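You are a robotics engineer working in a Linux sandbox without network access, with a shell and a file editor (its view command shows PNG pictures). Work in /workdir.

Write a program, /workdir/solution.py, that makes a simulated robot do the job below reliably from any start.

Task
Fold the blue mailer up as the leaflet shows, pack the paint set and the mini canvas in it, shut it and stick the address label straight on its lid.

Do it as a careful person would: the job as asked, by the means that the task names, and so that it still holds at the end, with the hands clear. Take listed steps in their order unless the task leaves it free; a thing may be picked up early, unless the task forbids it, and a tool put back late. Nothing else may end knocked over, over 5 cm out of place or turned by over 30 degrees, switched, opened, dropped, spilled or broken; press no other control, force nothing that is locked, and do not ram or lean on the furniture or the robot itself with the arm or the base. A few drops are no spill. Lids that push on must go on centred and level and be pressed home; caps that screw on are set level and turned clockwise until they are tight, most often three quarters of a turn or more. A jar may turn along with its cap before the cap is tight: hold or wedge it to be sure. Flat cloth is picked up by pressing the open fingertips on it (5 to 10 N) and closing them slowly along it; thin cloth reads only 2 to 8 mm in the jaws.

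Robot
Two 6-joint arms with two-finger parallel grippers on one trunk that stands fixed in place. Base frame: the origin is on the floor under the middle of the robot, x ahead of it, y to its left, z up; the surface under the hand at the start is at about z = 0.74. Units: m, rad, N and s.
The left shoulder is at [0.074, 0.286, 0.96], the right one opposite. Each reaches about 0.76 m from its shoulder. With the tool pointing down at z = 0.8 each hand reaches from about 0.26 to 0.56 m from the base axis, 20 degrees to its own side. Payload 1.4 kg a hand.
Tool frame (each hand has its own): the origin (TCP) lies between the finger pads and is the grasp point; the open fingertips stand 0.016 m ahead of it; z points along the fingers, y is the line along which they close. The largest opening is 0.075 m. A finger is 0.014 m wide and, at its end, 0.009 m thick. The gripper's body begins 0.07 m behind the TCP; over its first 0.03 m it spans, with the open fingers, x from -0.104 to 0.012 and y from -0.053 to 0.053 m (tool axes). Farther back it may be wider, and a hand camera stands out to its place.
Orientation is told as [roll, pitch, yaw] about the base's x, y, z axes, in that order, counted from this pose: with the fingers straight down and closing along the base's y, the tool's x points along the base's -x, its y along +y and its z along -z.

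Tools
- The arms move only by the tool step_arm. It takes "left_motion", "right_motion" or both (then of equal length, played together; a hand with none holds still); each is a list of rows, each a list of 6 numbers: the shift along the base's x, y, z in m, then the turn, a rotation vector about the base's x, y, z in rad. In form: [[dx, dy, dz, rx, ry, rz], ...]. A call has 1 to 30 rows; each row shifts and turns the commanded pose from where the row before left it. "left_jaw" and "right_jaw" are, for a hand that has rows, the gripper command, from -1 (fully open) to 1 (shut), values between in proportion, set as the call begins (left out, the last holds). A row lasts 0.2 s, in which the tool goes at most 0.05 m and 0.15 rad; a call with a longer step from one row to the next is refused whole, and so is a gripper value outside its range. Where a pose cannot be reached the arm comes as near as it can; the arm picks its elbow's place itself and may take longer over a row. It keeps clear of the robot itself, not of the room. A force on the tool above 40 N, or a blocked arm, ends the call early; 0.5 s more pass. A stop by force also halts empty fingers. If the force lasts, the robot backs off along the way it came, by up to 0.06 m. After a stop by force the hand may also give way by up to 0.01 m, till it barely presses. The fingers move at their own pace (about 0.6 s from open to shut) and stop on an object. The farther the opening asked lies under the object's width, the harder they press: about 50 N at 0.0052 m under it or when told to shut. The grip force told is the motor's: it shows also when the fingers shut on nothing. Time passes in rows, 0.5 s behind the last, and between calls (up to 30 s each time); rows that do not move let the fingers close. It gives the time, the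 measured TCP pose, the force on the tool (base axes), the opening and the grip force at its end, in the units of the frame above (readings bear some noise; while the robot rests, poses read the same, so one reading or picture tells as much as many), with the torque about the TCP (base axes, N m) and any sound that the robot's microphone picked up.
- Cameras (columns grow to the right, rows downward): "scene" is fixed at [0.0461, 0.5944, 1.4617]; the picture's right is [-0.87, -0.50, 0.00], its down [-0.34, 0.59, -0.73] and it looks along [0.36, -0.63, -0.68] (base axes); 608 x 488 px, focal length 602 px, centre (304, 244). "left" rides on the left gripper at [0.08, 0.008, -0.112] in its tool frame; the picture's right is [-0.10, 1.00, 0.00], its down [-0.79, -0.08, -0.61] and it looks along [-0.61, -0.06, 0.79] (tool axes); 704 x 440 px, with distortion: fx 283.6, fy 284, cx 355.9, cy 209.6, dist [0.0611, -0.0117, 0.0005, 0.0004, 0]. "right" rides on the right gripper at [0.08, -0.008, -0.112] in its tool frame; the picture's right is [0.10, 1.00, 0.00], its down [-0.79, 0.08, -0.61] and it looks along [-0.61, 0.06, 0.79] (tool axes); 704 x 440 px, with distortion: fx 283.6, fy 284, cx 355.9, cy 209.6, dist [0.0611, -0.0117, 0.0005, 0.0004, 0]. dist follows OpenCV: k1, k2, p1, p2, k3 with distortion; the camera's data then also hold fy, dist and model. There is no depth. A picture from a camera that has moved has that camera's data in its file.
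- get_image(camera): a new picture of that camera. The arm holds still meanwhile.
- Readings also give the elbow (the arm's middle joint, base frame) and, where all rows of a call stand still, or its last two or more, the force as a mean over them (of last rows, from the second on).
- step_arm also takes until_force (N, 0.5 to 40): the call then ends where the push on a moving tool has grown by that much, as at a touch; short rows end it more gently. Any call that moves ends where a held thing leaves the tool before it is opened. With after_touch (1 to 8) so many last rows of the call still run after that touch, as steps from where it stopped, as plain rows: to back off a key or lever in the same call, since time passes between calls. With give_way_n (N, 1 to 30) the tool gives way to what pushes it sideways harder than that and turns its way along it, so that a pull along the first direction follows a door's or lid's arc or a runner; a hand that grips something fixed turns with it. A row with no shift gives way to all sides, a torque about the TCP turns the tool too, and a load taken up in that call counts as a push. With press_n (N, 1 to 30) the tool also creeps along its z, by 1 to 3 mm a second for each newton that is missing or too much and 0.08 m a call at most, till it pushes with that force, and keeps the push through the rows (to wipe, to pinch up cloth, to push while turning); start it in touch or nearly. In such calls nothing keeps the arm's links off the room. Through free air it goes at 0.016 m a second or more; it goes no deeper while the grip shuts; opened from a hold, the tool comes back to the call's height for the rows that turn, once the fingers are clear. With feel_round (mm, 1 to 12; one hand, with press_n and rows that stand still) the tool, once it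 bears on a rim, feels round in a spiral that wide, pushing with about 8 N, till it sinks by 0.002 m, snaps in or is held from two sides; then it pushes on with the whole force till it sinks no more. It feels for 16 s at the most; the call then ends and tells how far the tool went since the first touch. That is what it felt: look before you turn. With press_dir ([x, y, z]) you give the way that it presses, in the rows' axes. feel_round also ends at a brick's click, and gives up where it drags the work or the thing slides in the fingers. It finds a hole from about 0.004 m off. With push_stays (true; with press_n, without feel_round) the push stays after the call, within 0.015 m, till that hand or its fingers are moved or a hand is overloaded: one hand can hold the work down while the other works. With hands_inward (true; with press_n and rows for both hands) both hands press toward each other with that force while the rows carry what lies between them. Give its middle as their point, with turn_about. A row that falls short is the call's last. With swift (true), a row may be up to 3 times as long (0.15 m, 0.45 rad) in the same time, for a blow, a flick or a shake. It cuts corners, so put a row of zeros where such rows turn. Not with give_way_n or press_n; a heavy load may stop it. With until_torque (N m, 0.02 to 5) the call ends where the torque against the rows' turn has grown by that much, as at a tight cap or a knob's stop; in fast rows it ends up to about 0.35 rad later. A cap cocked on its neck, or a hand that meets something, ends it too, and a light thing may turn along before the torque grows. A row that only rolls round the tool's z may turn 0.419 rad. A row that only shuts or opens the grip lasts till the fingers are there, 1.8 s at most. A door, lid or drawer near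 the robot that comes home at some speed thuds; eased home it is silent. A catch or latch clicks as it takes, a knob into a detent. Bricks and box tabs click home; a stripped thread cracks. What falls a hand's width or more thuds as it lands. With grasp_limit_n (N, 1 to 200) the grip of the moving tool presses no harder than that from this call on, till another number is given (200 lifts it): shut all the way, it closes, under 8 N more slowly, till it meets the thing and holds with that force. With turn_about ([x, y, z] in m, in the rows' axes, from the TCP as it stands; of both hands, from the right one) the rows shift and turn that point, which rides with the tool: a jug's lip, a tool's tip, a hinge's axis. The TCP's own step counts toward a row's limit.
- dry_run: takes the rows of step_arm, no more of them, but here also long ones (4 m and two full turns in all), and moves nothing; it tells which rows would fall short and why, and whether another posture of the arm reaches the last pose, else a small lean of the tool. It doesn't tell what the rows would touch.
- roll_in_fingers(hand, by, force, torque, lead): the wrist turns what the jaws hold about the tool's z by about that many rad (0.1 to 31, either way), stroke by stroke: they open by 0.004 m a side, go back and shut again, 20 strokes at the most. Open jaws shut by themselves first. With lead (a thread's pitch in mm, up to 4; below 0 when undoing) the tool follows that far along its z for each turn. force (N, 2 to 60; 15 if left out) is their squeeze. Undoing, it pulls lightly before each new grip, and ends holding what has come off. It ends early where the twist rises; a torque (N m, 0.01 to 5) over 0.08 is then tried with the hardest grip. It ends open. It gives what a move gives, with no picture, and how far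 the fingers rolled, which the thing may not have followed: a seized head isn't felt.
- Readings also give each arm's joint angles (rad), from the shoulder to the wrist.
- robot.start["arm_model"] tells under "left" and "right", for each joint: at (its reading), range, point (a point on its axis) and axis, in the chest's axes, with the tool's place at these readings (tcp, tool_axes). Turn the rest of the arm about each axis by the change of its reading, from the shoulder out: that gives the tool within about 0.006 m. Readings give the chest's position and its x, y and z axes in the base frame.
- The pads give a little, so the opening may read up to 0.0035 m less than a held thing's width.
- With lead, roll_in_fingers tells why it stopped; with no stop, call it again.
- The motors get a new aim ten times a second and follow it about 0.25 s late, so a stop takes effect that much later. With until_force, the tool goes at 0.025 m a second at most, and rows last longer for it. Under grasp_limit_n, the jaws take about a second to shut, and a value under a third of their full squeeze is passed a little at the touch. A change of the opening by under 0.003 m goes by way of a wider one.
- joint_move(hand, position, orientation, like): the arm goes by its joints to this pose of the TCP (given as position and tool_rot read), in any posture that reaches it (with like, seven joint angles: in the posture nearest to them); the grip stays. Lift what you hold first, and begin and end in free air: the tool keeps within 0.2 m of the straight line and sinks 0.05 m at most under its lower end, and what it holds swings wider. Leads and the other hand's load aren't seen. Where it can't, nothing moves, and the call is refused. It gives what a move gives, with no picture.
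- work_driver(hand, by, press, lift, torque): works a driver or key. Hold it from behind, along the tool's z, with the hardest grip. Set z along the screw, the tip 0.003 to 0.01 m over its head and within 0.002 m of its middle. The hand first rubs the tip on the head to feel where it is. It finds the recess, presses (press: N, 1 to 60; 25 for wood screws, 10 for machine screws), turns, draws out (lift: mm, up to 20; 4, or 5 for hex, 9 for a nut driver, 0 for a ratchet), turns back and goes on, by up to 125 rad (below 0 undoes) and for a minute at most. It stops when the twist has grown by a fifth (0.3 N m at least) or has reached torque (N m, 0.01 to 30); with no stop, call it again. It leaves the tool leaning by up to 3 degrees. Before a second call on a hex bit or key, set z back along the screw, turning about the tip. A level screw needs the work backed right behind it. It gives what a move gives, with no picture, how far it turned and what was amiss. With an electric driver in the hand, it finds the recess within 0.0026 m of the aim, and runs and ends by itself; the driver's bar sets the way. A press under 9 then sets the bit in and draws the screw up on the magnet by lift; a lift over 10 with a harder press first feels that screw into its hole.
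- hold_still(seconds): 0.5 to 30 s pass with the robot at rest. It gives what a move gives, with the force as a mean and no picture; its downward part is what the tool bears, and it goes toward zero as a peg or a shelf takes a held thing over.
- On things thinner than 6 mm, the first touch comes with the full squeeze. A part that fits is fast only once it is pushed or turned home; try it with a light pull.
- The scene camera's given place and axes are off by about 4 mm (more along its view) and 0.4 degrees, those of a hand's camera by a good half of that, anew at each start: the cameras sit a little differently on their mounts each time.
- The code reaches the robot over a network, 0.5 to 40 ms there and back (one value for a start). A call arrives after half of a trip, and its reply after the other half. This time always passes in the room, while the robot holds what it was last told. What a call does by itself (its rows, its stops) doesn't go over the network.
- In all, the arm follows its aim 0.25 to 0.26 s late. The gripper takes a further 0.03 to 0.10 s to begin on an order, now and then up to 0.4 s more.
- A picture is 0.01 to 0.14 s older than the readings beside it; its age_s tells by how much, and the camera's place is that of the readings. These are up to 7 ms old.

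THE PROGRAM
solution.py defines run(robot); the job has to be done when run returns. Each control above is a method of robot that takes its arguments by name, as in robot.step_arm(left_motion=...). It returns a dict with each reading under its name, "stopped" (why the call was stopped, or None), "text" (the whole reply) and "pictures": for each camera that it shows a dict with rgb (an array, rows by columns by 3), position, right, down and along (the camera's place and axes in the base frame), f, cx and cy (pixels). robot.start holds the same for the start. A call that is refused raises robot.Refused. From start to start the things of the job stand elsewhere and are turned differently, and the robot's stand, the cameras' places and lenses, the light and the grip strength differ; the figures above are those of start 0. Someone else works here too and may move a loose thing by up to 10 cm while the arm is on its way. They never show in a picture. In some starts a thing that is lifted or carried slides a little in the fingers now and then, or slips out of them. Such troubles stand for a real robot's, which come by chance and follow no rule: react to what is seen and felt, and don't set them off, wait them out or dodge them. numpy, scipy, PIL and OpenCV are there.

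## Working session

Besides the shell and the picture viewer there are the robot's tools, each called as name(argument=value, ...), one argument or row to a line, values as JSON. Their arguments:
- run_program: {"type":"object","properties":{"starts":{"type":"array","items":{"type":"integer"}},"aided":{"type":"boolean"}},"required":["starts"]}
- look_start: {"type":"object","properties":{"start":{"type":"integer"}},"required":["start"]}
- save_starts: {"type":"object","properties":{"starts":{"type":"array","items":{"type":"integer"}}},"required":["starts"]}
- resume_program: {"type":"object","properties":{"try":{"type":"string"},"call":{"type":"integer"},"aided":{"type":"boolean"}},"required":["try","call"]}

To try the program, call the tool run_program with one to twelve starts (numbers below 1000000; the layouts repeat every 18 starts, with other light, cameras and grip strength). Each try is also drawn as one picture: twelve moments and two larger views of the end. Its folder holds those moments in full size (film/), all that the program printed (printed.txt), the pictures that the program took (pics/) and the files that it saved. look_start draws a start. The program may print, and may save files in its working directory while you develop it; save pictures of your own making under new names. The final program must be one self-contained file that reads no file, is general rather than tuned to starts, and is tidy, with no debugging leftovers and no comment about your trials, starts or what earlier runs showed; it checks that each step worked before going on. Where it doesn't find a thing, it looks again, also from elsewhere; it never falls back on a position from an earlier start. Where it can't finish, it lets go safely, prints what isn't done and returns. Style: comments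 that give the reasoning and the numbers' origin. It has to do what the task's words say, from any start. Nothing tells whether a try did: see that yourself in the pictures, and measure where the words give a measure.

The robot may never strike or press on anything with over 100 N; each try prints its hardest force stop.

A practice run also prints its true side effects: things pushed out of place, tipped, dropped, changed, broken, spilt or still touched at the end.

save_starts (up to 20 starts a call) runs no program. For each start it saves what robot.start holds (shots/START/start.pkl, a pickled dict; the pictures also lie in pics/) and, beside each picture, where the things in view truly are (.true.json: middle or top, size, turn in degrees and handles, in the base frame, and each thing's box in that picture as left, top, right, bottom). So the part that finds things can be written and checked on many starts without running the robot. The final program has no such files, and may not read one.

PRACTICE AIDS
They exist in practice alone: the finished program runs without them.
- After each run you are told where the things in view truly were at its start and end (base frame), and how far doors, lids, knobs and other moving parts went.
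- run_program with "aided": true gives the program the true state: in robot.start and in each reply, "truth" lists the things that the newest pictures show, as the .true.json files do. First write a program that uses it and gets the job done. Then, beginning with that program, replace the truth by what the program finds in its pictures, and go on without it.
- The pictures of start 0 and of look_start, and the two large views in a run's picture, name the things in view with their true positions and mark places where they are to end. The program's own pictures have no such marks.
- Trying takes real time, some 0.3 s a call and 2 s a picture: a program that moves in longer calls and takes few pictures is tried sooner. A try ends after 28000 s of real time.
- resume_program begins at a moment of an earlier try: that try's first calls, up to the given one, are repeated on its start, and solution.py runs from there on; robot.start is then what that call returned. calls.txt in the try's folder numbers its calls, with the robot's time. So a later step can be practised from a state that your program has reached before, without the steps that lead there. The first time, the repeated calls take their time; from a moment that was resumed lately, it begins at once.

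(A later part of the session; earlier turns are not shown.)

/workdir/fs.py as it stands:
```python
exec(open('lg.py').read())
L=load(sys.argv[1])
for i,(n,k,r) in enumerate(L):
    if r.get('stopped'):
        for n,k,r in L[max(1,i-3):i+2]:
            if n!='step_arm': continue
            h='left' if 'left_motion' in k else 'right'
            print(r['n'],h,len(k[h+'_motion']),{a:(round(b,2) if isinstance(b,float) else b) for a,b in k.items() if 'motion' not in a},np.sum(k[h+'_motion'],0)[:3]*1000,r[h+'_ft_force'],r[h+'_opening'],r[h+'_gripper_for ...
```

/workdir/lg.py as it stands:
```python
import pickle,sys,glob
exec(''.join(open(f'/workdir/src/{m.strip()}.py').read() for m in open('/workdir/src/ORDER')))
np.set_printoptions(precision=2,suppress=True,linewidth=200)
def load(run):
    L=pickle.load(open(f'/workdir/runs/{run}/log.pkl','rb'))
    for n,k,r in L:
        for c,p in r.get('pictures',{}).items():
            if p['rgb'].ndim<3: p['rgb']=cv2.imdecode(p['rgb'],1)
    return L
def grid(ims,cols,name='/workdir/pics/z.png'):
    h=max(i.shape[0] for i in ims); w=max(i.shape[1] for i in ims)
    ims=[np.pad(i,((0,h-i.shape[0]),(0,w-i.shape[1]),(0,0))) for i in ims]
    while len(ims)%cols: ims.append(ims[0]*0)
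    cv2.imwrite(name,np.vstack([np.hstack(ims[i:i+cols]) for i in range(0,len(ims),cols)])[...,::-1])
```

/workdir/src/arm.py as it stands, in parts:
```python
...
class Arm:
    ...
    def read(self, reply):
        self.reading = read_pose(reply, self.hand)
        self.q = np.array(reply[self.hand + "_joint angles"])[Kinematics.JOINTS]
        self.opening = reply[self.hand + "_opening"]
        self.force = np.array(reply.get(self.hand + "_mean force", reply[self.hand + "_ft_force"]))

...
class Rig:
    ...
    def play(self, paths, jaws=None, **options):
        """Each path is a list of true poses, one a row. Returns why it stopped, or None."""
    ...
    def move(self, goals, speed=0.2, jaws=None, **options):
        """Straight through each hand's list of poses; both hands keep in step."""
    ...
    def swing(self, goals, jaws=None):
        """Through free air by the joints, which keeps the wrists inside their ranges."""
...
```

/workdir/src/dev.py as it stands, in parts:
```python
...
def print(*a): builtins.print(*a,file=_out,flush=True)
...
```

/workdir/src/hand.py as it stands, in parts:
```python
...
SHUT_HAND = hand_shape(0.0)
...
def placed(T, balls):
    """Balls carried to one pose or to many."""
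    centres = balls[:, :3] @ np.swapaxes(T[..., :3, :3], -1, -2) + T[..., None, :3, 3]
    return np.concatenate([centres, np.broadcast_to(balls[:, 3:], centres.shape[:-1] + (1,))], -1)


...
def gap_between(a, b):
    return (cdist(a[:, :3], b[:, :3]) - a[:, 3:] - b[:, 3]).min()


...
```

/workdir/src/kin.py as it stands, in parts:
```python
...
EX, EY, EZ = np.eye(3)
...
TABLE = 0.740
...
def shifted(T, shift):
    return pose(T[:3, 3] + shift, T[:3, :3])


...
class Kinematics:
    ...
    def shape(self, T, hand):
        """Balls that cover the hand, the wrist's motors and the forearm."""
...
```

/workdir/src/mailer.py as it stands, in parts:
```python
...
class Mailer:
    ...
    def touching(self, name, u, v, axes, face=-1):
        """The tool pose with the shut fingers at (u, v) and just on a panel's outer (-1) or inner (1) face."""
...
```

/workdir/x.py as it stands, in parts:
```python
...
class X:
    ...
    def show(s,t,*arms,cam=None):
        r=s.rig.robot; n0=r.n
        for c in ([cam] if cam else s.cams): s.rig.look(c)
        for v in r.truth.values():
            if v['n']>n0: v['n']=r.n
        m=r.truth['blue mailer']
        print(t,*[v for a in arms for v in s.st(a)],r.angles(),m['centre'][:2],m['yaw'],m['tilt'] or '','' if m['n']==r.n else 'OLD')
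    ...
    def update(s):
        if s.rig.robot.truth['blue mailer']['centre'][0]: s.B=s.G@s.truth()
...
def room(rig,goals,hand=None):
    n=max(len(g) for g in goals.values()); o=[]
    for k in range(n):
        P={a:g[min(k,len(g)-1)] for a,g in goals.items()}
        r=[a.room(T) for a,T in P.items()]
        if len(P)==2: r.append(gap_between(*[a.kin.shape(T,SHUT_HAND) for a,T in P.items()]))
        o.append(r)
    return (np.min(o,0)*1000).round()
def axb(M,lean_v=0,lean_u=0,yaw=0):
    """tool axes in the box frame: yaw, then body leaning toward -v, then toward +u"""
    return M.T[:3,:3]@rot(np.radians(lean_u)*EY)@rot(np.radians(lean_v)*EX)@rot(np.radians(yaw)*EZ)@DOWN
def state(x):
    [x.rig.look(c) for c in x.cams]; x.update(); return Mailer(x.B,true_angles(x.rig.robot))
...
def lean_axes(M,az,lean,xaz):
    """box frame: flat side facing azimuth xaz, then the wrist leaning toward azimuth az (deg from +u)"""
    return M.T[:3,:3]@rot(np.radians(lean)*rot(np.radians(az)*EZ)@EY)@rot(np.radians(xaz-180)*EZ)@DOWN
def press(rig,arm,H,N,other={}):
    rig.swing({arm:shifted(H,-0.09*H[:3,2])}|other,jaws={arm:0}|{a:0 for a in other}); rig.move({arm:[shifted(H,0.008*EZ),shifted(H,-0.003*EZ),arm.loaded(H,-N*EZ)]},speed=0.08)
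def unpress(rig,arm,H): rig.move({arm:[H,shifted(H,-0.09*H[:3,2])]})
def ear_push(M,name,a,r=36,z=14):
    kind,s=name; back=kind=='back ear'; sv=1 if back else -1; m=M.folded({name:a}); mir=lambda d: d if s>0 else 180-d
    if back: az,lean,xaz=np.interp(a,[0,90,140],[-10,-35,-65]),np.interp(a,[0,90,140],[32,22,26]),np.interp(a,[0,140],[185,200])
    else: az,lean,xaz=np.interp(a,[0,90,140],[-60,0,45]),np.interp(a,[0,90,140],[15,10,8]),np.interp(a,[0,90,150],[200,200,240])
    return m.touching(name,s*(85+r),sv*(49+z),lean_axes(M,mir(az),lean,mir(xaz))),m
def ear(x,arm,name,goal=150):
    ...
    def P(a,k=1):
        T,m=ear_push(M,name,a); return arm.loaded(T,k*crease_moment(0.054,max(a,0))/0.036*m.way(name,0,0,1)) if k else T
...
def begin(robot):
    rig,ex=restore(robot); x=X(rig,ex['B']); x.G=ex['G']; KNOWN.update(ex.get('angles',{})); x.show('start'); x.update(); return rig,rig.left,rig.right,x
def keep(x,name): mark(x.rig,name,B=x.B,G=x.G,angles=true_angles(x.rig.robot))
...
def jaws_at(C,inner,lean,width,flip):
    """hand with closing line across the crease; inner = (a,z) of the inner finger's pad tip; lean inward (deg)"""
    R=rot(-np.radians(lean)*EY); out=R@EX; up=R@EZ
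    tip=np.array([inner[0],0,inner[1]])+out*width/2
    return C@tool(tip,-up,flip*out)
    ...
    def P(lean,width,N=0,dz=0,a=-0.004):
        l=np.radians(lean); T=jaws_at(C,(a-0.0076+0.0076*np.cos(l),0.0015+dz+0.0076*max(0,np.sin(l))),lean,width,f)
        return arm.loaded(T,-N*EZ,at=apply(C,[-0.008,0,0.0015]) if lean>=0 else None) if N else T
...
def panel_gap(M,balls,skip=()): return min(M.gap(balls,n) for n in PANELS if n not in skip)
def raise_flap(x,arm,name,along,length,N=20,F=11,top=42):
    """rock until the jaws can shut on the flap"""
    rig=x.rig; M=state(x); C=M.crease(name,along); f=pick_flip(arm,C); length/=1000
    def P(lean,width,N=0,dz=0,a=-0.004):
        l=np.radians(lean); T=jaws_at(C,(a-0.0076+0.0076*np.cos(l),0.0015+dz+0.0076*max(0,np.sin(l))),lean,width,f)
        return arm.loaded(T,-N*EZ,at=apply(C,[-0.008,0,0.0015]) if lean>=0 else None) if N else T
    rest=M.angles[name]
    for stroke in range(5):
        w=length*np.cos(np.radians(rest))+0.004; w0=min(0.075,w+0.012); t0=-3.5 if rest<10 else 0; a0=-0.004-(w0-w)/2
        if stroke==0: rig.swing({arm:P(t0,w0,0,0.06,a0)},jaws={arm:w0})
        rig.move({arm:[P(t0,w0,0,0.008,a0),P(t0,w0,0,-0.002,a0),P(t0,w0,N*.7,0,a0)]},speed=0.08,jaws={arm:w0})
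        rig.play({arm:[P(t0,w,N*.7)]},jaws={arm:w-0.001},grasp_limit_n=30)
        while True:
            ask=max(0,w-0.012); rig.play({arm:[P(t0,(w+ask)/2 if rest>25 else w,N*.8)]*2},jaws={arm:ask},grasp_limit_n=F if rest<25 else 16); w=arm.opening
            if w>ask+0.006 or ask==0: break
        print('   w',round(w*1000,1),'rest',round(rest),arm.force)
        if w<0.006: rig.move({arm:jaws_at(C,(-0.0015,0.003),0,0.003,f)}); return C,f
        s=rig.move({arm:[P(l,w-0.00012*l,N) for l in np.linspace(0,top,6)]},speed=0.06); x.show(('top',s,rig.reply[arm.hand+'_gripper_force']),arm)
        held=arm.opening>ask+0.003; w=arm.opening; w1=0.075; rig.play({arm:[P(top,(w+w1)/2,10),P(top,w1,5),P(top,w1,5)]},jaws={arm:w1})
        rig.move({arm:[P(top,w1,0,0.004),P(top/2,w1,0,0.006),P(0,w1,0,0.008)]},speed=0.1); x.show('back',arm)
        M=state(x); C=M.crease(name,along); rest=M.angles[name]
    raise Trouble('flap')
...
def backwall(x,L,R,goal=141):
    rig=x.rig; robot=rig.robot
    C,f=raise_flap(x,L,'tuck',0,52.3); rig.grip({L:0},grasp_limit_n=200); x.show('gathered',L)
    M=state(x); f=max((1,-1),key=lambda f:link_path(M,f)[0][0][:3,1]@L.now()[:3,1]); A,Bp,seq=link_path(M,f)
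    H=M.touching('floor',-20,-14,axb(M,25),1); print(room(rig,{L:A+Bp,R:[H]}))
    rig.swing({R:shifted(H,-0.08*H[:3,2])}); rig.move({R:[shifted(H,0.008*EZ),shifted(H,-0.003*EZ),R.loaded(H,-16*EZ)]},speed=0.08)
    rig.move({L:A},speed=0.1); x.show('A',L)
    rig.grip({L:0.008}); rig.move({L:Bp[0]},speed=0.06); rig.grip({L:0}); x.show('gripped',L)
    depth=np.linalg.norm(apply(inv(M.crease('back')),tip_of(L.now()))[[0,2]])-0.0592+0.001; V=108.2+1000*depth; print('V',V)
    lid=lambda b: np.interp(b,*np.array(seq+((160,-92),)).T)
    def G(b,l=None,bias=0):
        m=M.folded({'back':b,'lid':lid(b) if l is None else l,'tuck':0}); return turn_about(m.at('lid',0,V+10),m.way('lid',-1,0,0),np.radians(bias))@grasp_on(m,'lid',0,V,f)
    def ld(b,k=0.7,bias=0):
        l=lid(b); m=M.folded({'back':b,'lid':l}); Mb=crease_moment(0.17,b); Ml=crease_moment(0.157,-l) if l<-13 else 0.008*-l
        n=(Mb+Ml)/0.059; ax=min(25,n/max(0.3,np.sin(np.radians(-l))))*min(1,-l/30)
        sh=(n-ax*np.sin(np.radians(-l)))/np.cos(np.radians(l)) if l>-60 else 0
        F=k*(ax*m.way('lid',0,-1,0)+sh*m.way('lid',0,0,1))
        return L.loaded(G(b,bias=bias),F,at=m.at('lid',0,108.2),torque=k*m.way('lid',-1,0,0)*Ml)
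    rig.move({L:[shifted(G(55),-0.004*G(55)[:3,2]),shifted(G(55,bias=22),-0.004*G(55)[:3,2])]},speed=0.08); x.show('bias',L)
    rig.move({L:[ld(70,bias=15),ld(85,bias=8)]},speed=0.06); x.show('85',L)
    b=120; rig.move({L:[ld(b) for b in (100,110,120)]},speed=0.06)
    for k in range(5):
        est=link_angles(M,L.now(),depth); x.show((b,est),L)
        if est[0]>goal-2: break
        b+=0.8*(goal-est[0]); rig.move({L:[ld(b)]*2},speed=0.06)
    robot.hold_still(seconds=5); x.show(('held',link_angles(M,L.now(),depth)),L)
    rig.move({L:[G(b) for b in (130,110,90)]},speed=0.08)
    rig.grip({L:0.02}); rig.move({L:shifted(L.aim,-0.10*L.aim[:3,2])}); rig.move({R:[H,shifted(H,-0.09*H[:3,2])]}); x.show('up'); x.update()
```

resume_program(
  try="043_start10",
  call=122,
  aided=true,
)

```text
start 10: the program ran to its end; ended at 202 s after 77 calls; force stops 0; side effects: none; picture: runs/049_start10/film.png
truly, at the start (base frame, m): blue mailer middle [0.41, -0.138, 0.742], turned -11.0 degrees; paint set middle [0.496, -0.4, 0.749], turned 36.0 degrees; blue mailer inside top [0.411, -0.134, 0.743], turned -11.0 degrees; mini canvas middle [0.255, -0.41, 0.748], turned 147.0 degrees; address label middle [0.353, 0.245, 0.815], turned -90.0 degrees; blue mailer left back ear middle [0.32, -0.042, 0.742], turned to -0.0 degrees (shut 90.0, open 0.0); blue mailer left front ear middle [0.291, -0.193, 0.742], turned to -0.0 degrees (shut 90.0, open 0.0); blue mailer left lid wing middle [0.343, 0.033, 0.742], turned to -0.0 degrees (shut 90.0, open 0.0); blue mailer left wall top middle [0.262, -0.109, 0.742], turned to -0.0 degrees (shut 90.0, open 0.0); blue mailer left inner wall middle [0.23, -0.103, 0.742], turned to -0.0 degrees (shut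 90.0, open 0.0); blue mailer left outer wall middle [0.294, -0.116, 0.742], turned to -0.0 degrees (shut 90.0, open 0.0); blue mailer front wall middle [0.395, -0.215, 0.742], turned to -0.0 degrees (shut 90.0, open 0.0); blue mailer back wall middle [0.425, -0.061, 0.742], turned to -0.0 degrees (shut 90.0, open 0.0); blue mailer lid middle [0.44, 0.014, 0.742], turned to -0.0 degrees (shut 90.0, open 0.0); blue mailer tuck flap middle [0.454, 0.086, 0.742], turned to 0.0 degrees (shut 90.0, open 0.0); blue mailer right front ear middle [0.499, -0.234, 0.742], turned to -0.0 degrees (shut 90.0, open 0.0)
truly, at the end (base frame, m): blue mailer middle [0.344, -0.089, 0.742], turned -23.0 degrees; paint set middle [0.496, -0.4, 0.749], turned 36.0 degrees; blue mailer inside top [0.346, -0.086, 0.743], turned -23.0 degrees; mini canvas middle [0.255, -0.41, 0.748], turned 147.0 degrees; address label middle [0.353, 0.245, 0.815], turned -90.0 degrees; blue mailer tuck flap middle [0.428, 0.105, 0.766], turned to 70.4 degrees (shut 90.0, open 0.0); blue mailer lid middle [0.406, 0.053, 0.741], turned to 0.0 degrees (shut 90.0, open 0.0); blue mailer right lid wing middle [0.496, 0.014, 0.742], turned to 0.4 degrees (shut 90.0, open 0.0); blue mailer left lid wing middle [0.315, 0.092, 0.742], turned to 0.5 degrees (shut 90.0, open 0.0); label feeder middle [0.401, 0.245, 0.777], turned -90.0 degrees; blue mailer back wall middle [0.375, -0.017, 0.742], turned to -0.0 degrees (shut 90.0, open 0.0); blue mailer right back ear middle [0.472, -0.061, 0.742], turned to 0.4 degrees (shut 90.0, open 0.0); blue mailer left back ear middle [0.277, 0.023, 0.742], turned to 0.3 degrees (shut 90.0, open 0.0); easel cheek middle [0.331, -0.558, 0.827], turned -90.0 degrees; blue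 mailer right outer wall middle [0.452, -0.136, 0.742], turned to 0.0 degrees (shut 90.0, open 0.0); blue mailer left outer wall middle [0.236, -0.043, 0.742], turned to 0.0 degrees (shut 90.0, open 0.0)
truly, parts that move: blue mailer left back ear turns from 90 (shut) to 0 (open) degrees: -0 at the start, -0 to 0.3 on the way, 0.3 at the end; blue mailer left front ear turns from 90 (shut) to 0 (open) degrees: -0 at the start, -1.1 to -0 on the way, -1.1 at the end; blue mailer left lid wing turns from 90 (shut) to 0 (open) degrees: -0 at the start, -0 to 0.5 on the way, 0.5 at the end; blue mailer left wall top turns from 90 (shut) to 0 (open) degrees: -0 at the start, -0.1 to -0 on the way, -0.1 at the end; blue mailer left inner wall turns from 90 (shut) to 0 (open) degrees: -0 at the start, -0 to -0 on the way, -0 at the end; blue mailer left outer wall turns from 90 (shut) to 0 (open) degrees: -0 at the start, -0 to 0.3 on the way, 0 at the end; blue mailer front wall turns from 90 (shut) to 0 (open) degrees: -0 at the start, -0 to 80.1 on the way, 79.7 at the end; blue mailer back wall turns from 90 (shut) to 0 (open) degrees: -0 at the start, -0 to 0.1 on the way, -0 at the end
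EXC
```

```bash
cd /workdir && ./o
```

```text
## runs/049_start10
start fw=80 [0.34, -0.137] -1.0  
('carried', 'right', (35, 1, 0), 11)  [0.336, -0.11] -25.0  
   w 52.3 rest 0 [ 1.2  0.2 22.7]
('top', None, 6.7) [ -1.1 217.5  18.6] [ 2.  5. 19.] 47.1 tf=49 [0.338, -0.107] -25.0  
back [ -1.  237.6  10. ] [ 5. -0. -2.] 75.0 tf=21 [0.337, -0.107] -25.0  
   w 54.2 rest 21 [ 2.2 -1.7 20.2]
('top', None, 6.7) [ -2.7 211.6  17.3] [ 1.  2. 21.] 45.0 tf=71 [0.338, -0.106] -25.0  
back [ -1.3 237.1   9.7] [ 6. -0. -1.] 75.1 tf=33 [0.338, -0.106] -25.0  
   w 48.5 rest 33 [ 3.2  0.6 22.4]
('top', None, 6.4) [ -1.6 208.8  15.4] [ 4. -0. 20.] 37.6 tf=85 [0.339, -0.106] -24.0  
back [ -2.8 237.2   9. ] [-0.  0.  0.] 74.5 tf=40 [0.338, -0.106] -24.0  
   w 9.7 rest 40 [ 3.7 -0.7 21.5]
('top', None, 2.0) [ -2.3 193.2   2. ] [ 7. -2. 23.] 2.7 tf=131 [0.339, -0.105] -24.0  
back [ -1.6 237.4   9.7] [-3.  1. -1.] 74.9 tf=66 [0.34, -0.104] -24.0  
   w 21.8 rest 66 [ 2.5 -2.2 20.7]
('top', None, 4.9) [ -4.  187.7   2.9] [ 3. -6. 24.] 13.2 tf=141 [0.342, -0.102] -24.0  
back [ -1.6 237.7   9.6] [ 6. -1. -1.] 75.2 tf=70 [0.344, -0.089] -23.0  
Traceback (most recent call last):
  File "solution.py", line 845, in run
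    try: main(rec)
         ~~~~^^^^^
  File "solution.py", line 1083, in main
    backwall(x,L,R); keep(x,'c')
    ~~~~~~~~^^^^^^^
  File "solution.py", line 1053, in backwall
    C,f=raise_flap(x,L,'tuck',0,52.3); rig.grip({L:0},grasp_limit_n=200); x.show('gathered',L)
        ~~~~~~~~~~^^^^^^^^^^^^^^^^^^^
  File "solution.py", line 1045, in raise_flap
    raise Trouble('flap')
<run_path>.Trouble: flap
```

```bash
cd /workdir && python3 - <<'E'
s=open('x.py').read()
s=s.replace('''        while True:
            ask=max(0,w-0.012); rig.play({arm:[P(t0,(w+ask)/2 if rest>25 else w,N*.8)]*2},jaws={arm:ask},grasp_limit_n=F if rest<25 else 16); w=arm.opening
            if w>ask+0.006 or ask==0: break
''','''        for _ in range(9):
            ask=max(0,w-0.012); rig.play({arm:[P(t0,(w+ask)/2 if rest>25 else w,N*.8)]*2},jaws={arm:ask},grasp_limit_n=F if rest<25 else 16); last,w=w,arm.opening
            if w<0.006 or (w>last-0.003 and rig.reply[arm.hand+'_gripper_force']>7): break
''')
open('x.py','w').write(s)
E
./b e34 043_start10 b
```

```text
resume 043_start10 122
```

resume_program(
  try="043_start10",
  call=122,
  aided=true,
)

```text
start 10: the program ran to its end; ended at 211 s after 87 calls; force stops 0; side effects: none; picture: runs/050_start10/film.png
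truly, at the start (base frame, m): blue mailer middle [0.41, -0.138, 0.742], turned -11.0 degrees; paint set middle [0.496, -0.4, 0.749], turned 36.0 degrees; blue mailer inside top [0.411, -0.134, 0.743], turned -11.0 degrees; mini canvas middle [0.255, -0.41, 0.748], turned 147.0 degrees; address label middle [0.353, 0.245, 0.815], turned -90.0 degrees; blue mailer left back ear middle [0.32, -0.042, 0.742], turned to -0.0 degrees (shut 90.0, open 0.0); blue mailer left front ear middle [0.291, -0.193, 0.742], turned to -0.0 degrees (shut 90.0, open 0.0); blue mailer left lid wing middle [0.343, 0.033, 0.742], turned to -0.0 degrees (shut 90.0, open 0.0); blue mailer left wall top middle [0.262, -0.109, 0.742], turned to -0.0 degrees (shut 90.0, open 0.0); blue mailer left inner wall middle [0.23, -0.103, 0.742], turned to -0.0 degrees (shut 90.0, open 0.0); blue mailer left outer wall middle [0.294, -0.116, 0.742], turned to -0.0 degrees (shut 90.0, open 0.0); blue mailer front wall middle [0.395, -0.215, 0.742], turned to -0.0 degrees (shut 90.0, open 0.0); blue mailer back wall middle [0.425, -0.061, 0.742], turned to -0.0 degrees (shut 90.0, open 0.0); blue mailer lid middle [0.44, 0.014, 0.742], turned to -0.0 degrees (shut 90.0, open 0.0); blue mailer tuck flap middle [0.454, 0.086, 0.742], turned to 0.0 degrees (shut 90.0, open 0.0); blue mailer right front ear middle [0.499, -0.234, 0.742], turned to -0.0 degrees (shut 90.0, open 0.0)
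truly, at the end (base frame, m): blue mailer middle [0.342, -0.096, 0.742], turned -24.0 degrees; paint set middle [0.496, -0.4, 0.749], turned 36.0 degrees; blue mailer inside top [0.344, -0.092, 0.743], turned -24.0 degrees; mini canvas middle [0.255, -0.41, 0.748], turned 147.0 degrees; address label middle [0.353, 0.245, 0.815], turned -90.0 degrees; blue mailer tuck flap middle [0.427, 0.098, 0.766], turned to 71.3 degrees (shut 90.0, open 0.0); blue mailer lid middle [0.404, 0.047, 0.742], turned to 0.0 degrees (shut 90.0, open 0.0); blue mailer left lid wing middle [0.314, 0.086, 0.742], turned to 0.2 degrees (shut 90.0, open 0.0); blue mailer right lid wing middle [0.495, 0.008, 0.742], turned to 0.4 degrees (shut 90.0, open 0.0); label feeder middle [0.401, 0.245, 0.777], turned -90.0 degrees; blue mailer back wall middle [0.374, -0.024, 0.742], turned to -0.0 degrees (shut 90.0, open 0.0); blue mailer left back ear middle [0.276, 0.017, 0.742], turned to 0.2 degrees (shut 90.0, open 0.0); blue mailer right back ear middle [0.471, -0.067, 0.742], turned to 0.4 degrees (shut 90.0, open 0.0); easel cheek middle [0.331, -0.558, 0.827], turned -90.0 degrees; blue mailer left outer wall middle [0.234, -0.049, 0.742], turned to 0.0 degrees (shut 90.0, open 0.0); blue mailer right outer wall middle [0.451, -0.143, 0.742], turned to 0.0 degrees (shut 90.0, open 0.0)
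truly, parts that move: blue mailer left back ear turns from 90 (shut) to 0 (open) degrees: -0 at the start, -0 to 0.2 on the way, 0.2 at the end; blue mailer left front ear turns from 90 (shut) to 0 (open) degrees: -0 at the start, -1.1 to -0 on the way, -1.1 at the end; blue mailer left lid wing turns from 90 (shut) to 0 (open) degrees: -0 at the start, -0 to 0.2 on the way, 0.2 at the end; blue mailer left wall top turns from 90 (shut) to 0 (open) degrees: -0 at the start, -0.1 to -0 on the way, -0.1 at the end; blue mailer left inner wall turns from 90 (shut) to 0 (open) degrees: -0 at the start, -0 to -0 on the way, -0 at the end; blue mailer left outer wall turns from 90 (shut) to 0 (open) degrees: -0 at the start, -0 to 0.3 on the way, 0 at the end; blue mailer front wall turns from 90 (shut) to 0 (open) degrees: -0 at the start, -0 to 80.1 on the way, 79.6 at the end; blue mailer back wall turns from 90 (shut) to 0 (open) degrees: -0 at the start, -0 to 0.2 on the way, -0 at the end
EXC
```

```bash
cd /workdir && ./o
```

```text
## runs/050_start10
start fw=80 [0.34, -0.137] -1.0  
('carried', 'right', (35, 1, 0), 11)  [0.337, -0.11] -25.0  
   w 51.2 rest 0 [ 3.25  1.16 21.78]
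('top', None, 7.3) [ -1.6 215.9  18.4] [ 1.  4. 19.] 47.6 tf=49 [0.337, -0.107] -25.0  
back [ -1.2 236.8  11.1] [ 7. -1. -2.] 74.8 tf=20 [0.337, -0.108] -25.0  
   w 54.1 rest 20 [ 0.3 -0.7 22.4]
('top', None, 7.8) [ -2.5 212.6  17.2] [ 1.  1. 22.] 43.9 tf=70 [0.338, -0.107] -25.0  
back [ -2.  236.9  10.1] [ 6. -1. -1.] 75.1 tf=33 [0.338, -0.107] -25.0  
   w 44.9 rest 33 [-0.4 -0.2 21.7]
('top', None, 4.2) [ -2.3 209.   14. ] [ 1.  1. 22.] 36.4 tf=85 [0.338, -0.107] -25.0  
back [ -0.4 236.7   9.1] [ 5. -1. -1.] 74.8 tf=40 [0.338, -0.107] -25.0  
   w 10.1 rest 40 [-0.4  0.4 21.2]
('top', None, 19.2) [ -2.6 193.8   1.1] [ 5. -1. 24.] 2.0 tf=130 [0.339, -0.106] -25.0  
back [ -2.3 237.3  10.4] [-5. -0. -1.] 74.8 tf=67 [0.339, -0.105] -24.0  
   w 21.5 rest 67 [-0.2 -1.4 19.9]
('top', None, 6.3) [ -3.5 191.7   4.3] [ 1. -5. 24.] 7.6 tf=136 [0.341, -0.102] -24.0  
back [ -3.3 237.7   8.9] [-3.  1. -1.] 74.9 tf=71 [0.342, -0.096] -24.0  
Traceback (most recent call last):
  File "solution.py", line 845, in run
    try: main(rec)
         ~~~~^^^^^
  File "solution.py", line 1083, in main
    backwall(x,L,R); keep(x,'c')
    ~~~~~~~~^^^^^^^
  File "solution.py", line 1053, in backwall
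    C,f=raise_flap(x,L,'tuck',0,52.3); rig.grip({L:0},grasp_limit_n=200); x.show('gathered',L)
        ~~~~~~~~~~^^^^^^^^^^^^^^^^^^^
  File "solution.py", line 1045, in raise_flap
    raise Trouble('flap')
<run_path>.Trouble: flap
```

```bash
cd /workdir && python3 - <<'E'
s=open('x.py').read()
s=s.replace('''            if w<0.006 or (w>last-0.003 and rig.reply[arm.hand+'_gripper_force']>7): break
''','''            if w<0.7*length or (w>last-0.003 and rig.reply[arm.hand+'_gripper_force']>7): break
''').replace('''        if w<0.006: rig.move({arm:jaws_at(C,(-0.0015,0.003),0,0.003,f)}); return C,f
''','''        if w<0.7*length:
            for w in np.linspace(w,0.003,4)[1:]: rig.play({arm:[P(0,w,10 if w>0.004 else 0,a=-0.004+0.0025*(w<0.004))]*2},jaws={arm:w if w>0.004 else 0},grasp_limit_n=25)
            return C,f
''')
open('x.py','w').write(s)
E
./b e34 043_start10 b
```

```text
resume 043_start10 122
```

resume_program(
  try="043_start10",
  call=122,
  aided=true,
)

```text
start 10: the program ran to its end; ended at 241 s after 110 calls; force stops 1, the hardest at 40 N; side effects: none; picture: runs/051_start10/film.png
truly, at the start (base frame, m): blue mailer middle [0.41, -0.138, 0.742], turned -11.0 degrees; paint set middle [0.496, -0.4, 0.749], turned 36.0 degrees; blue mailer inside top [0.411, -0.134, 0.743], turned -11.0 degrees; mini canvas middle [0.255, -0.41, 0.748], turned 147.0 degrees; address label middle [0.353, 0.245, 0.815], turned -90.0 degrees; blue mailer left back ear middle [0.32, -0.042, 0.742], turned to -0.0 degrees (shut 90.0, open 0.0); blue mailer left front ear middle [0.291, -0.193, 0.742], turned to -0.0 degrees (shut 90.0, open 0.0); blue mailer left lid wing middle [0.343, 0.033, 0.742], turned to -0.0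 degrees (shut 90.0, open 0.0); blue mailer left wall top middle [0.262, -0.109, 0.742], turned to -0.0 degrees (shut 90.0, open 0.0); blue mailer left inner wall middle [0.23, -0.103, 0.742], turned to -0.0 degrees (shut 90.0, open 0.0); blue mailer left outer wall middle [0.294, -0.116, 0.742], turned to -0.0 degrees (shut 90.0, open 0.0); blue mailer front wall middle [0.395, -0.215, 0.742], turned to -0.0 degrees (shut 90.0, open 0.0); blue mailer back wall middle [0.425, -0.061, 0.742], turned to -0.0 degrees (shut 90.0, open 0.0); blue mailer lid middle [0.44, 0.014, 0.742], turned to -0.0 degrees (shut 90.0, open 0.0); blue mailer tuck flap middle [0.454, 0.086, 0.742], turned to 0.0 degrees (shut 90.0, open 0.0); blue mailer right front ear middle [0.499, -0.234, 0.742], turned to -0.0 degrees (shut 90.0, open 0.0)
truly, at the end (base frame, m): blue mailer middle [0.332, -0.134, 0.741], turned -26.0 degrees; paint set middle [0.496, -0.4, 0.749], turned 36.0 degrees; blue mailer inside top [0.333, -0.13, 0.743], turned -26.0 degrees; mini canvas middle [0.255, -0.41, 0.748], turned 147.0 degrees; address label middle [0.353, 0.245, 0.815], turned -90.0 degrees; easel cheek middle [0.331, -0.558, 0.827], turned -90.0 degrees; easel cheek middle [0.331, -0.6, 0.827], turned -90.0 degrees; label feeder middle [0.401, 0.245, 0.777], turned -90.0 degrees; blue mailer right front ear middle [0.402, -0.231, 0.768], turned to -0.7 degrees (shut 90.0, open 0.0); blue mailer front wall middle [0.307, -0.185, 0.769], turned to 73.3 degrees (shut 90.0, open 0.0); easel parts holder middle [0.33, -0.6, 0.749], turned -90.0 degrees; cross bar middle [0.33, -0.642, 0.764], turned 0.0 degrees; blue mailer left front ear middle [0.211, -0.139, 0.768], turned to -0.7 degrees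 (shut 90.0, open 0.0); blue mailer right outer wall middle [0.438, -0.185, 0.742], turned to 0.2 degrees (shut 90.0, open 0.0); blue mailer right wall top middle [0.468, -0.199, 0.742], turned to -0.0 degrees (shut 90.0, open 0.0); blue mailer right inner wall middle [0.496, -0.213, 0.742], turned to -0.0 degrees (shut 90.0, open 0.0)
truly, parts that move: blue mailer left back ear turns from 90 (shut) to 0 (open) degrees: -0 at the start, -0 to 0.2 on the way, 0.2 at the end; blue mailer left front ear turns from 90 (shut) to 0 (open) degrees: -0 at the start, -3.9 to -0 on the way, -0.7 at the end; blue mailer left lid wing turns from 90 (shut) to 0 (open) degrees: -0 at the start, -0 to 0.4 on the way, 0.4 at the end; blue mailer left wall top turns from 90 (shut) to 0 (open) degrees: -0 at the start, -0.2 to -0 on the way, -0.2 at the end; blue mailer left inner wall turns from 90 (shut) to 0 (open) degrees: -0 at the start, -0.1 to -0 on the way, -0.1 at the end; blue mailer left outer wall turns from 90 (shut) to 0 (open) degrees: -0 at the start, -0 to 1 on the way, 0.1 at the end; blue mailer front wall turns from 90 (shut) to 0 (open) degrees: -0 at the start, -0 to 136.7 on the way, 73.3 at the end; blue mailer back wall turns from 90 (shut) to 0 (open) degrees: -0 at the start, -0.1 to 34.8 on the way, 6.4 at the end
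```

```bash
cd /workdir && ./o
```

```text
## runs/051_start10
start fw=80 [0.34, -0.137] -1.0  
('carried', 'right', (35, 1, 0), 11)  [0.337, -0.11] -25.0  
   w 50.9 rest 0 [ 2.3  1.7 23.2]
('top', None, 7.3) [ -1.5 216.8  18.3] [ 5.  1. 21.] 47.6 tf=49 [0.338, -0.107] -25.0  
back [ -1.  237.   10.4] [ 7. -0. -2.] 74.5 tf=21 [0.337, -0.107] -25.0  
   w 53.9 rest 21 [ 4.9 -1.5 20.6]
('top', None, 7.5) [ -1.9 212.4  16.8] [ 7. -1. 22.] 45.2 tf=70 [0.338, -0.107] -25.0  
back [ -1.3 236.6  10.3] [ 6. -0. -2.] 75.0 tf=32 [0.338, -0.107] -25.0  
   w 45.2 rest 32 [ 0.7  0.5 21. ]
('top', None, 7.2) [ -2.  208.9  14.6] [ 7. -2. 21.] 36.1 tf=84 [0.338, -0.107] -24.0  
back [ -1.6 237.5  10.1] [ 3. -1. -0.] 75.2 tf=40 [0.338, -0.107] -24.0  
   w 34.1 rest 40 [-0.1 -0.9 21.8]
gathered [ -1.5 200.9   4.6] [-5.  1.  2.] 2.2 tf=88 [0.339, -0.108] -24.0  
[40. 32. 25.]
A [  0.1 141.9 125.4] [-10.  -6.  -9.] 2.2 bw=34 fw=134 l=7 tf=8 [0.337, -0.125] -24.0 7 
gripped [ -0.4 138.8 106.8] [3. 7. 3.] 1.8 bw=25 fw=109 l=9 tf=25 [0.32, -0.161] -25.0  
V 188.35951670076042
bias [ -1.4 134.6 118.9] [-6.  3.  3.] 1.8 bw=35 tf=-9 [0.32, -0.161] -25.0  
85 [ -3.1  95.8 115.8] [6. 4. 5.] 1.8 bw=0 l=76 tf=-31 [0.32, -0.161] -24.0  
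(120, array([126.79, -64.09])) [ -4.3  50.3 120.1] [-2.  3.  6.] 1.8 l=101 tf=-44 [0.32, -0.161] -24.0  
(np.float64(131.36708362889075), array([138.05, -69.28])) [ -4.2  34.  115.8] [-7.  2.  7.] 1.8 l=111 tf=-52 [0.32, -0.161] -24.0  
(np.float64(133.7250857741541), array([141.01, -70.79])) [ -4.1  30.1 114.2] [-5.  2.  7.] 1.8 l=114 tf=-55 [0.32, -0.161] -24.0  
('held', array([141.01, -70.79])) [ -4.1  30.1 114.2] [-5.  2.  7.] 1.8  [0.32, -0.161] -24.0  
up bw=6 fw=81 l=64 tf=-17 [0.336, -0.13] -23.0  
== mark c 218
('carried', 'right', (35, 1, 20), 11) fw=73 [0.332, -0.134] -26.0  
parked  [0.332, -0.134] -26.0  
== mark d 232
```

```bash
cd /workdir && python3 - <<'E'
s=open('x.py').read()
s=s.replace("H=M.touching('floor',-20,-14,axb(M,25),1)","H=M.touching('floor',-20,-8,axb(M,20),1)").replace("rig.swing({R:shifted(H,-0.08*H[:3,2])}); rig.move({R:[shifted(H,0.008*EZ),","rig.swing({R:shifted(H,-0.11*H[:3,2])}); rig.move({R:[shifted(H,-0.01*H[:3,2]),")
open('x.py','w').write(s)
E
./b e34 043_start10 b; python3 fs.py 051_start10
```

```text
resume 043_start10 122
187 left 10 {} [-19.42 -48.09 130.67] [-11.6, -1.3, -8.9] 0.0022 57.5 [0.3996, 0.0264, 0.8839] 
190 left 3 {'left_jaw': 0.79} [-0.    0.01 -0.  ] [0.5, -0.1, 0.4] 0.0084 1.1 [0.401, 0.0291, 0.8847] stopped in row 2 (right hand): the force on the tool passed its limit 
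191 left 3 {} [ -8.38 -17.76 -15.41] [3.1, 3.4, 2.7] 0.0087 3.3 [0.3949, 0.0183, 0.8677] 
```

resume_program(
  try="043_start10",
  call=122,
  aided=true,
)

```text
start 10: the program ran to its end; ended at 235 s after 110 calls; force stops 0; side effects: none; picture: runs/052_start10/film.png
truly, at the start (base frame, m): blue mailer middle [0.41, -0.138, 0.742], turned -11.0 degrees; paint set middle [0.496, -0.4, 0.749], turned 36.0 degrees; blue mailer inside top [0.411, -0.134, 0.743], turned -11.0 degrees; mini canvas middle [0.255, -0.41, 0.748], turned 147.0 degrees; address label middle [0.353, 0.245, 0.815], turned -90.0 degrees; blue mailer left back ear middle [0.32, -0.042, 0.742], turned to -0.0 degrees (shut 90.0, open 0.0); blue mailer left front ear middle [0.291, -0.193, 0.742], turned to -0.0 degrees (shut 90.0, open 0.0); blue mailer left lid wing middle [0.343, 0.033, 0.742], turned to -0.0 degrees (shut 90.0, open 0.0); blue mailer left wall top middle [0.262, -0.109, 0.742], turned to -0.0 degrees (shut 90.0, open 0.0); blue mailer left inner wall middle [0.23, -0.103, 0.742], turned to -0.0 degrees (shut 90.0, open 0.0); blue mailer left outer wall middle [0.294, -0.116, 0.742], turned to -0.0 degrees (shut 90.0, open 0.0); blue mailer front wall middle [0.395, -0.215, 0.742], turned to -0.0 degrees (shut 90.0, open 0.0); blue mailer back wall middle [0.425, -0.061, 0.742], turned to -0.0 degrees (shut 90.0, open 0.0); blue mailer lid middle [0.44, 0.014, 0.742], turned to -0.0 degrees (shut 90.0, open 0.0); blue mailer tuck flap middle [0.454, 0.086, 0.742], turned to 0.0 degrees (shut 90.0, open 0.0); blue mailer right front ear middle [0.499, -0.234, 0.742], turned to -0.0 degrees (shut 90.0, open 0.0)
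truly, at the end (base frame, m): blue mailer middle [0.327, -0.1, 0.741], turned -90.0 degrees; paint set middle [0.496, -0.4, 0.749], turned 36.0 degrees; blue mailer inside top [0.331, -0.1, 0.743], turned -90.0 degrees; mini canvas middle [0.255, -0.41, 0.748], turned 147.0 degrees; address label middle [0.353, 0.245, 0.815], turned -90.0 degrees; easel cheek middle [0.331, -0.558, 0.827], turned -90.0 degrees; easel cheek middle [0.331, -0.6, 0.827], turned -90.0 degrees; blue mailer right inner wall middle [0.329, -0.283, 0.742], turned to -0.0 degrees (shut 90.0, open 0.0); easel parts holder middle [0.33, -0.6, 0.749], turned -90.0 degrees; blue mailer right front ear middle [0.273, -0.207, 0.769], turned to -1.1 degrees (shut 90.0, open 0.0); blue mailer right wall top middle [0.329, -0.251, 0.742], turned to 0.0 degrees (shut 90.0, open 0.0); label feeder middle [0.401, 0.245, 0.777], turned -90.0 degrees; cross bar middle [0.33, -0.642, 0.764], turned 0.0 degrees; blue mailer right outer wall middle [0.328, -0.218, 0.742], turned to 0.5 degrees (shut 90.0, open 0.0); blue mailer right lid wing middle [0.429, -0.198, 0.828], turned to 0.4 degrees (shut 90.0, open 0.0); blue mailer right back ear middle [0.385, -0.206, 0.768], turned to -1.1 degrees (shut 90.0, open 0.0)
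truly, parts that move: blue mailer left back ear turns from 90 (shut) to 0 (open) degrees: -0 at the start, -10.8 to 0.2 on the way, -1.1 at the end; blue mailer left front ear turns from 90 (shut) to 0 (open) degrees: -0 at the start, -1.1 to -0 on the way, -1.1 at the end; blue mailer left lid wing turns from 90 (shut) to 0 (open) degrees: -0 at the start, -0 to 0.2 on the way, 0.2 at the end; blue mailer left wall top turns from 90 (shut) to 0 (open) degrees: -0 at the start, -0.1 to -0 on the way, -0.1 at the end; blue mailer left inner wall turns from 90 (shut) to 0 (open) degrees: -0 at the start, -0 to -0 on the way, -0 at the end; blue mailer left outer wall turns from 90 (shut) to 0 (open) degrees: -0 at the start, -0 to 0.3 on the way, 0.1 at the end; blue mailer front wall turns from 90 (shut) to 0 (open) degrees: -0 at the start, -0 to 80.1 on the way, 78.9 at the end; blue mailer back wall turns from 90 (shut) to 0 (open) degrees: -0 at the start, -0.1 to 140 on the way, 75.3 at the end
```

```bash
cd /workdir && ./o | tail -16
```

```text
gathered [ -1.3 200.5   3.9] [-3.  1.  2.] 1.9 tf=88 [0.338, -0.109] -24.0  
[40. 39.  2.]
A [ -2.  145.2 125.6] [ 4. -0. -4.] 1.9 bw=48 l=8 tf=2 [0.339, -0.108] -24.0  
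gripped [ -1.1 131.5 108.8] [1. 3. 4.] 2.5  [0.339, -0.108] -24.0  
V 185.38748214582984
bias [ -0.7 142.7 101.4] [-3.  3. -3.] 2.5 bw=51 l=-8 tf=-2 [0.339, -0.107] -24.0  
85 [ -1.9  95.  113.9] [3. 5. 6.] 2.1 bw=98 l=-52 tf=0 [0.339, -0.108] -24.0  
(120, array([127.63, -69.46])) [ -3.   53.6 114. ] [-5.  5.  6.] 2.1 bw=127 l=-68 [0.339, -0.108] -24.0  
(np.float64(130.69740386622405), array([137.6 , -75.82])) [ -3.4  41.8 109.4] [-2.  6.  7.] 2.1 bw=137 lbe=-4 l=-75 rbe=-4 [0.339, -0.108] -24.0  
(np.float64(133.41416806943047), array([140.93, -78.36])) [ -3.3  38.6 107.3] [-4.  6.  9.] 2.1 bw=140 lbe=-10 l=-77 rbe=-10 [0.339, -0.108] -24.0  
('held', array([140.93, -78.36])) [ -3.3  38.6 107.3] [-4.  6.  9.] 2.1  [0.339, -0.108] -24.0  
up bw=77 l=-36 rbe=-1 tf=15 [0.339, -0.107] -24.0  
== mark c 218
('carried', 'right', (35, 1, 20), 11) bw=75 lbe=-1 [0.327, -0.1] -90.0  
parked  [0.327, -0.1] -90.0  
== mark d 232
```

```bash
cd /workdir && cat >> x.py <<'E'
def holder(M,arm,spots,worker,path,hand=SHUT_HAND,Ms=None):
    """best pose for pressing at one of the spots (panel,u,v)"""
    Ms=Ms or [M]; wb=worker.kin.shape(np.array(path),hand).reshape(-1,4); opts=[]
    for name,u,v in spots:
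        for az,lean in [(0,0)]+[(a,l) for a in range(0,360,45) for l in (15,30)]:
            for xaz in range(0,360,45):
                H=M.touching(name,u,v,lean_axes(M,az,lean,xaz),1); r=arm.room(np.array([H,shifted(H,-0.1*H[:3,2])])).min()
                if r>0.012: opts.append((r,name,u,v,az,lean,xaz,H))
    best=None
    for r,name,*k,H in sorted(opts,key=lambda o:o[5]):
        b=placed(H,SHUT_HAND); g=min(panel_gap(m,b[b[:,2]>TABLE+0.012],()) for m in Ms)
        if g<0.004: continue
        sc=min(r,0.03,gap_between(wb,arm.kin.shape(H,SHUT_HAND)),3*g)-0.0002*k[3]
        if best is None or sc>best[0]: best=(sc,name,k,H)
        if sc>0.025: break
    print('holder',best[:3]); return best[3]
E
cat > e35.py <<'E'
def main(robot):
    rig,L,R,x=begin(robot)
    M=state(x)
    H=holder(M,L,[(('outer',-1),-120,0)],R,[ear_push(M,n,a)[0] for n in (('back ear',1),('front ear',1)) for a in (0,90,150)]); press(rig,L,H,16)
    x.cams=['scene','right']
    ear(x,R,('back ear',1)); ear(x,R,('front ear',1))
    unpress(rig,L,H); x.show('done'); x.update(); keep(x,'e')
E
./b e35 052_start10 d
```

```text
resume 052_start10 232
```

resume_program(
  try="052_start10",
  call=232,
  aided=true,
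)

```text
start 10: the program ran to its end; ended at 278 s after 53 calls; force stops 0; side effects: none; picture: runs/053_start10/film.png
truly, at the start (base frame, m): blue mailer middle [0.41, -0.138, 0.742], turned -11.0 degrees; paint set middle [0.496, -0.4, 0.749], turned 36.0 degrees; blue mailer inside top [0.411, -0.134, 0.743], turned -11.0 degrees; mini canvas middle [0.255, -0.41, 0.748], turned 147.0 degrees; address label middle [0.353, 0.245, 0.815], turned -90.0 degrees; blue mailer left back ear middle [0.32, -0.042, 0.742], turned to -0.0 degrees (shut 90.0, open 0.0); blue mailer left front ear middle [0.291, -0.193, 0.742], turned to -0.0 degrees (shut 90.0, open 0.0); blue mailer left lid wing middle [0.343, 0.033, 0.742], turned to -0.0 degrees (shut 90.0, open 0.0); blue mailer left wall top middle [0.262, -0.109, 0.742], turned to -0.0 degrees (shut 90.0, open 0.0); blue mailer left inner wall middle [0.23, -0.103, 0.742], turned to -0.0 degrees (shut 90.0, open 0.0); blue mailer left outer wall middle [0.294, -0.116, 0.742], turned to -0.0 degrees (shut 90.0, open 0.0); blue mailer front wall middle [0.395, -0.215, 0.742], turned to -0.0 degrees (shut 90.0, open 0.0); blue mailer back wall middle [0.425, -0.061, 0.742], turned to -0.0 degrees (shut 90.0, open 0.0); blue mailer lid middle [0.44, 0.014, 0.742], turned to -0.0 degrees (shut 90.0, open 0.0); blue mailer tuck flap middle [0.454, 0.086, 0.742], turned to 0.0 degrees (shut 90.0, open 0.0); blue mailer right front ear middle [0.499, -0.234, 0.742], turned to -0.0 degrees (shut 90.0, open 0.0)
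truly, at the end (base frame, m): blue mailer middle [0.328, -0.101, 0.742], turned -90.0 degrees; paint set middle [0.496, -0.4, 0.749], turned 36.0 degrees; blue mailer inside top [0.332, -0.101, 0.743], turned -90.0 degrees; mini canvas middle [0.255, -0.41, 0.748], turned 147.0 degrees; address label middle [0.353, 0.245, 0.815], turned -90.0 degrees; blue mailer right front ear middle [0.286, -0.184, 0.776], turned to 95.7 degrees (shut 90.0, open 0.0); blue mailer left back ear middle [0.389, 0.005, 0.766], turned to -1.0 degrees (shut 90.0, open 0.0); blue mailer left wall top middle [0.327, 0.05, 0.742], turned to 0.7 degrees (shut 90.0, open 0.0); blue mailer left outer wall middle [0.327, 0.017, 0.742], turned to -0.0 degrees (shut 90.0, open 0.0); blue mailer right back ear middle [0.372, -0.192, 0.776], turned to 74.5 degrees (shut 90.0, open 0.0); blue mailer left inner wall middle [0.327, 0.082, 0.742], turned to -0.0 degrees (shut 90.0, open 0.0); blue mailer left lid wing middle [0.446, -0.002, 0.814], turned to 0.2 degrees (shut 90.0, open 0.0); blue mailer right outer wall middle [0.328, -0.219, 0.742], turned to 0.0 degrees (shut 90.0, open 0.0); blue mailer right wall top middle [0.328, -0.252, 0.742], turned to 0.1 degrees (shut 90.0, open 0.0); blue mailer left front ear middle [0.266, 0.005, 0.767], turned to -1.0 degrees (shut 90.0, open 0.0); blue mailer right inner wall middle [0.328, -0.284, 0.742], turned to 0.1 degrees (shut 90.0, open 0.0)
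truly, parts that move: blue mailer left back ear turns from 90 (shut) to 0 (open) degrees: -0 at the start, -12.3 to 0.2 on the way, -1 at the end; blue mailer left front ear turns from 90 (shut) to 0 (open) degrees: -0 at the start, -1.1 to -0 on the way, -1 at the end; blue mailer left lid wing turns from 90 (shut) to 0 (open) degrees: -0 at the start, -0 to 0.2 on the way, 0.2 at the end; blue mailer left wall top turns from 90 (shut) to 0 (open) degrees: -0 at the start, -0.1 to 0.7 on the way, 0.7 at the end; blue mailer left inner wall turns from 90 (shut) to 0 (open) degrees: -0 at the start, -0 to -0 on the way, -0 at the end; blue mailer left outer wall turns from 90 (shut) to 0 (open) degrees: -0 at the start, -0.1 to 1.7 on the way, -0 at the end; blue mailer front wall turns from 90 (shut) to 0 (open) degrees: -0 at the start, -0 to 96 on the way, 65 at the end; blue mailer back wall turns from 90 (shut) to 0 (open) degrees: -0 at the start, -0 to 140.8 on the way, 62.6 at the end
```

```bash
cd /workdir && ./o
```

```text
## runs/053_start10
start  [0.328, -0.101] -90.0  
holder (np.float64(0.026768520143044556), ('outer', -1), [-120, 0, 135, 15, 135])
(np.float64(39.0), None) [117.6  38.1  19.9] [ 2.  4. -4.] 0.1 rbe=37 [0.327, -0.101] -90.0 1 
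(90, None) [85.6 18.5 29. ] [ 1. -2.  0.] 0.1 low=2 rbe=102 [0.327, -0.101] -90.0 2 
(135, None) [58.  33.1 31. ] [ 1.  3. -3.] 0.1 bw=69 fw=79 rbe=151 [0.327, -0.101] -90.0 1 
(150, None) [53.3 43.6 30.4] [ 3. -3.  1.] 0.1 bw=61 l=-38 rbe=162 [0.327, -0.101] -90.0 1 
('held', 172.1)  [0.328, -0.101] -90.0 1 
off low=-0 rbe=93 [0.328, -0.101] -90.0  
(np.float64(38.9), None) [119.6 -41.2  17.7] [-0. -4.  0.] 0.1 fw=96 rfe=26 [0.328, -0.101] -90.0 1 
(90, None) [ 85.2 -18.5  26.3] [ 4. -3.  2.] 0.1 fw=79 rfe=102 [0.328, -0.101] -90.0  
(135, None) [ 54.4 -33.1  25.3] [ 2. -3.  1.] 0.1 fw=70 rfe=153 [0.328, -0.101] -90.0  
(150, None) [ 49.6 -42.2  23.5] [ 2. -2.  0.] 0.1 bw=64 fw=65 rfe=167 [0.328, -0.101] -90.0  
('held', 177.4)  [0.328, -0.101] -90.0  
off rbe=74 rfe=96 [0.328, -0.101] -90.0  
done  [0.328, -0.101] -90.0  
== mark e 285
```

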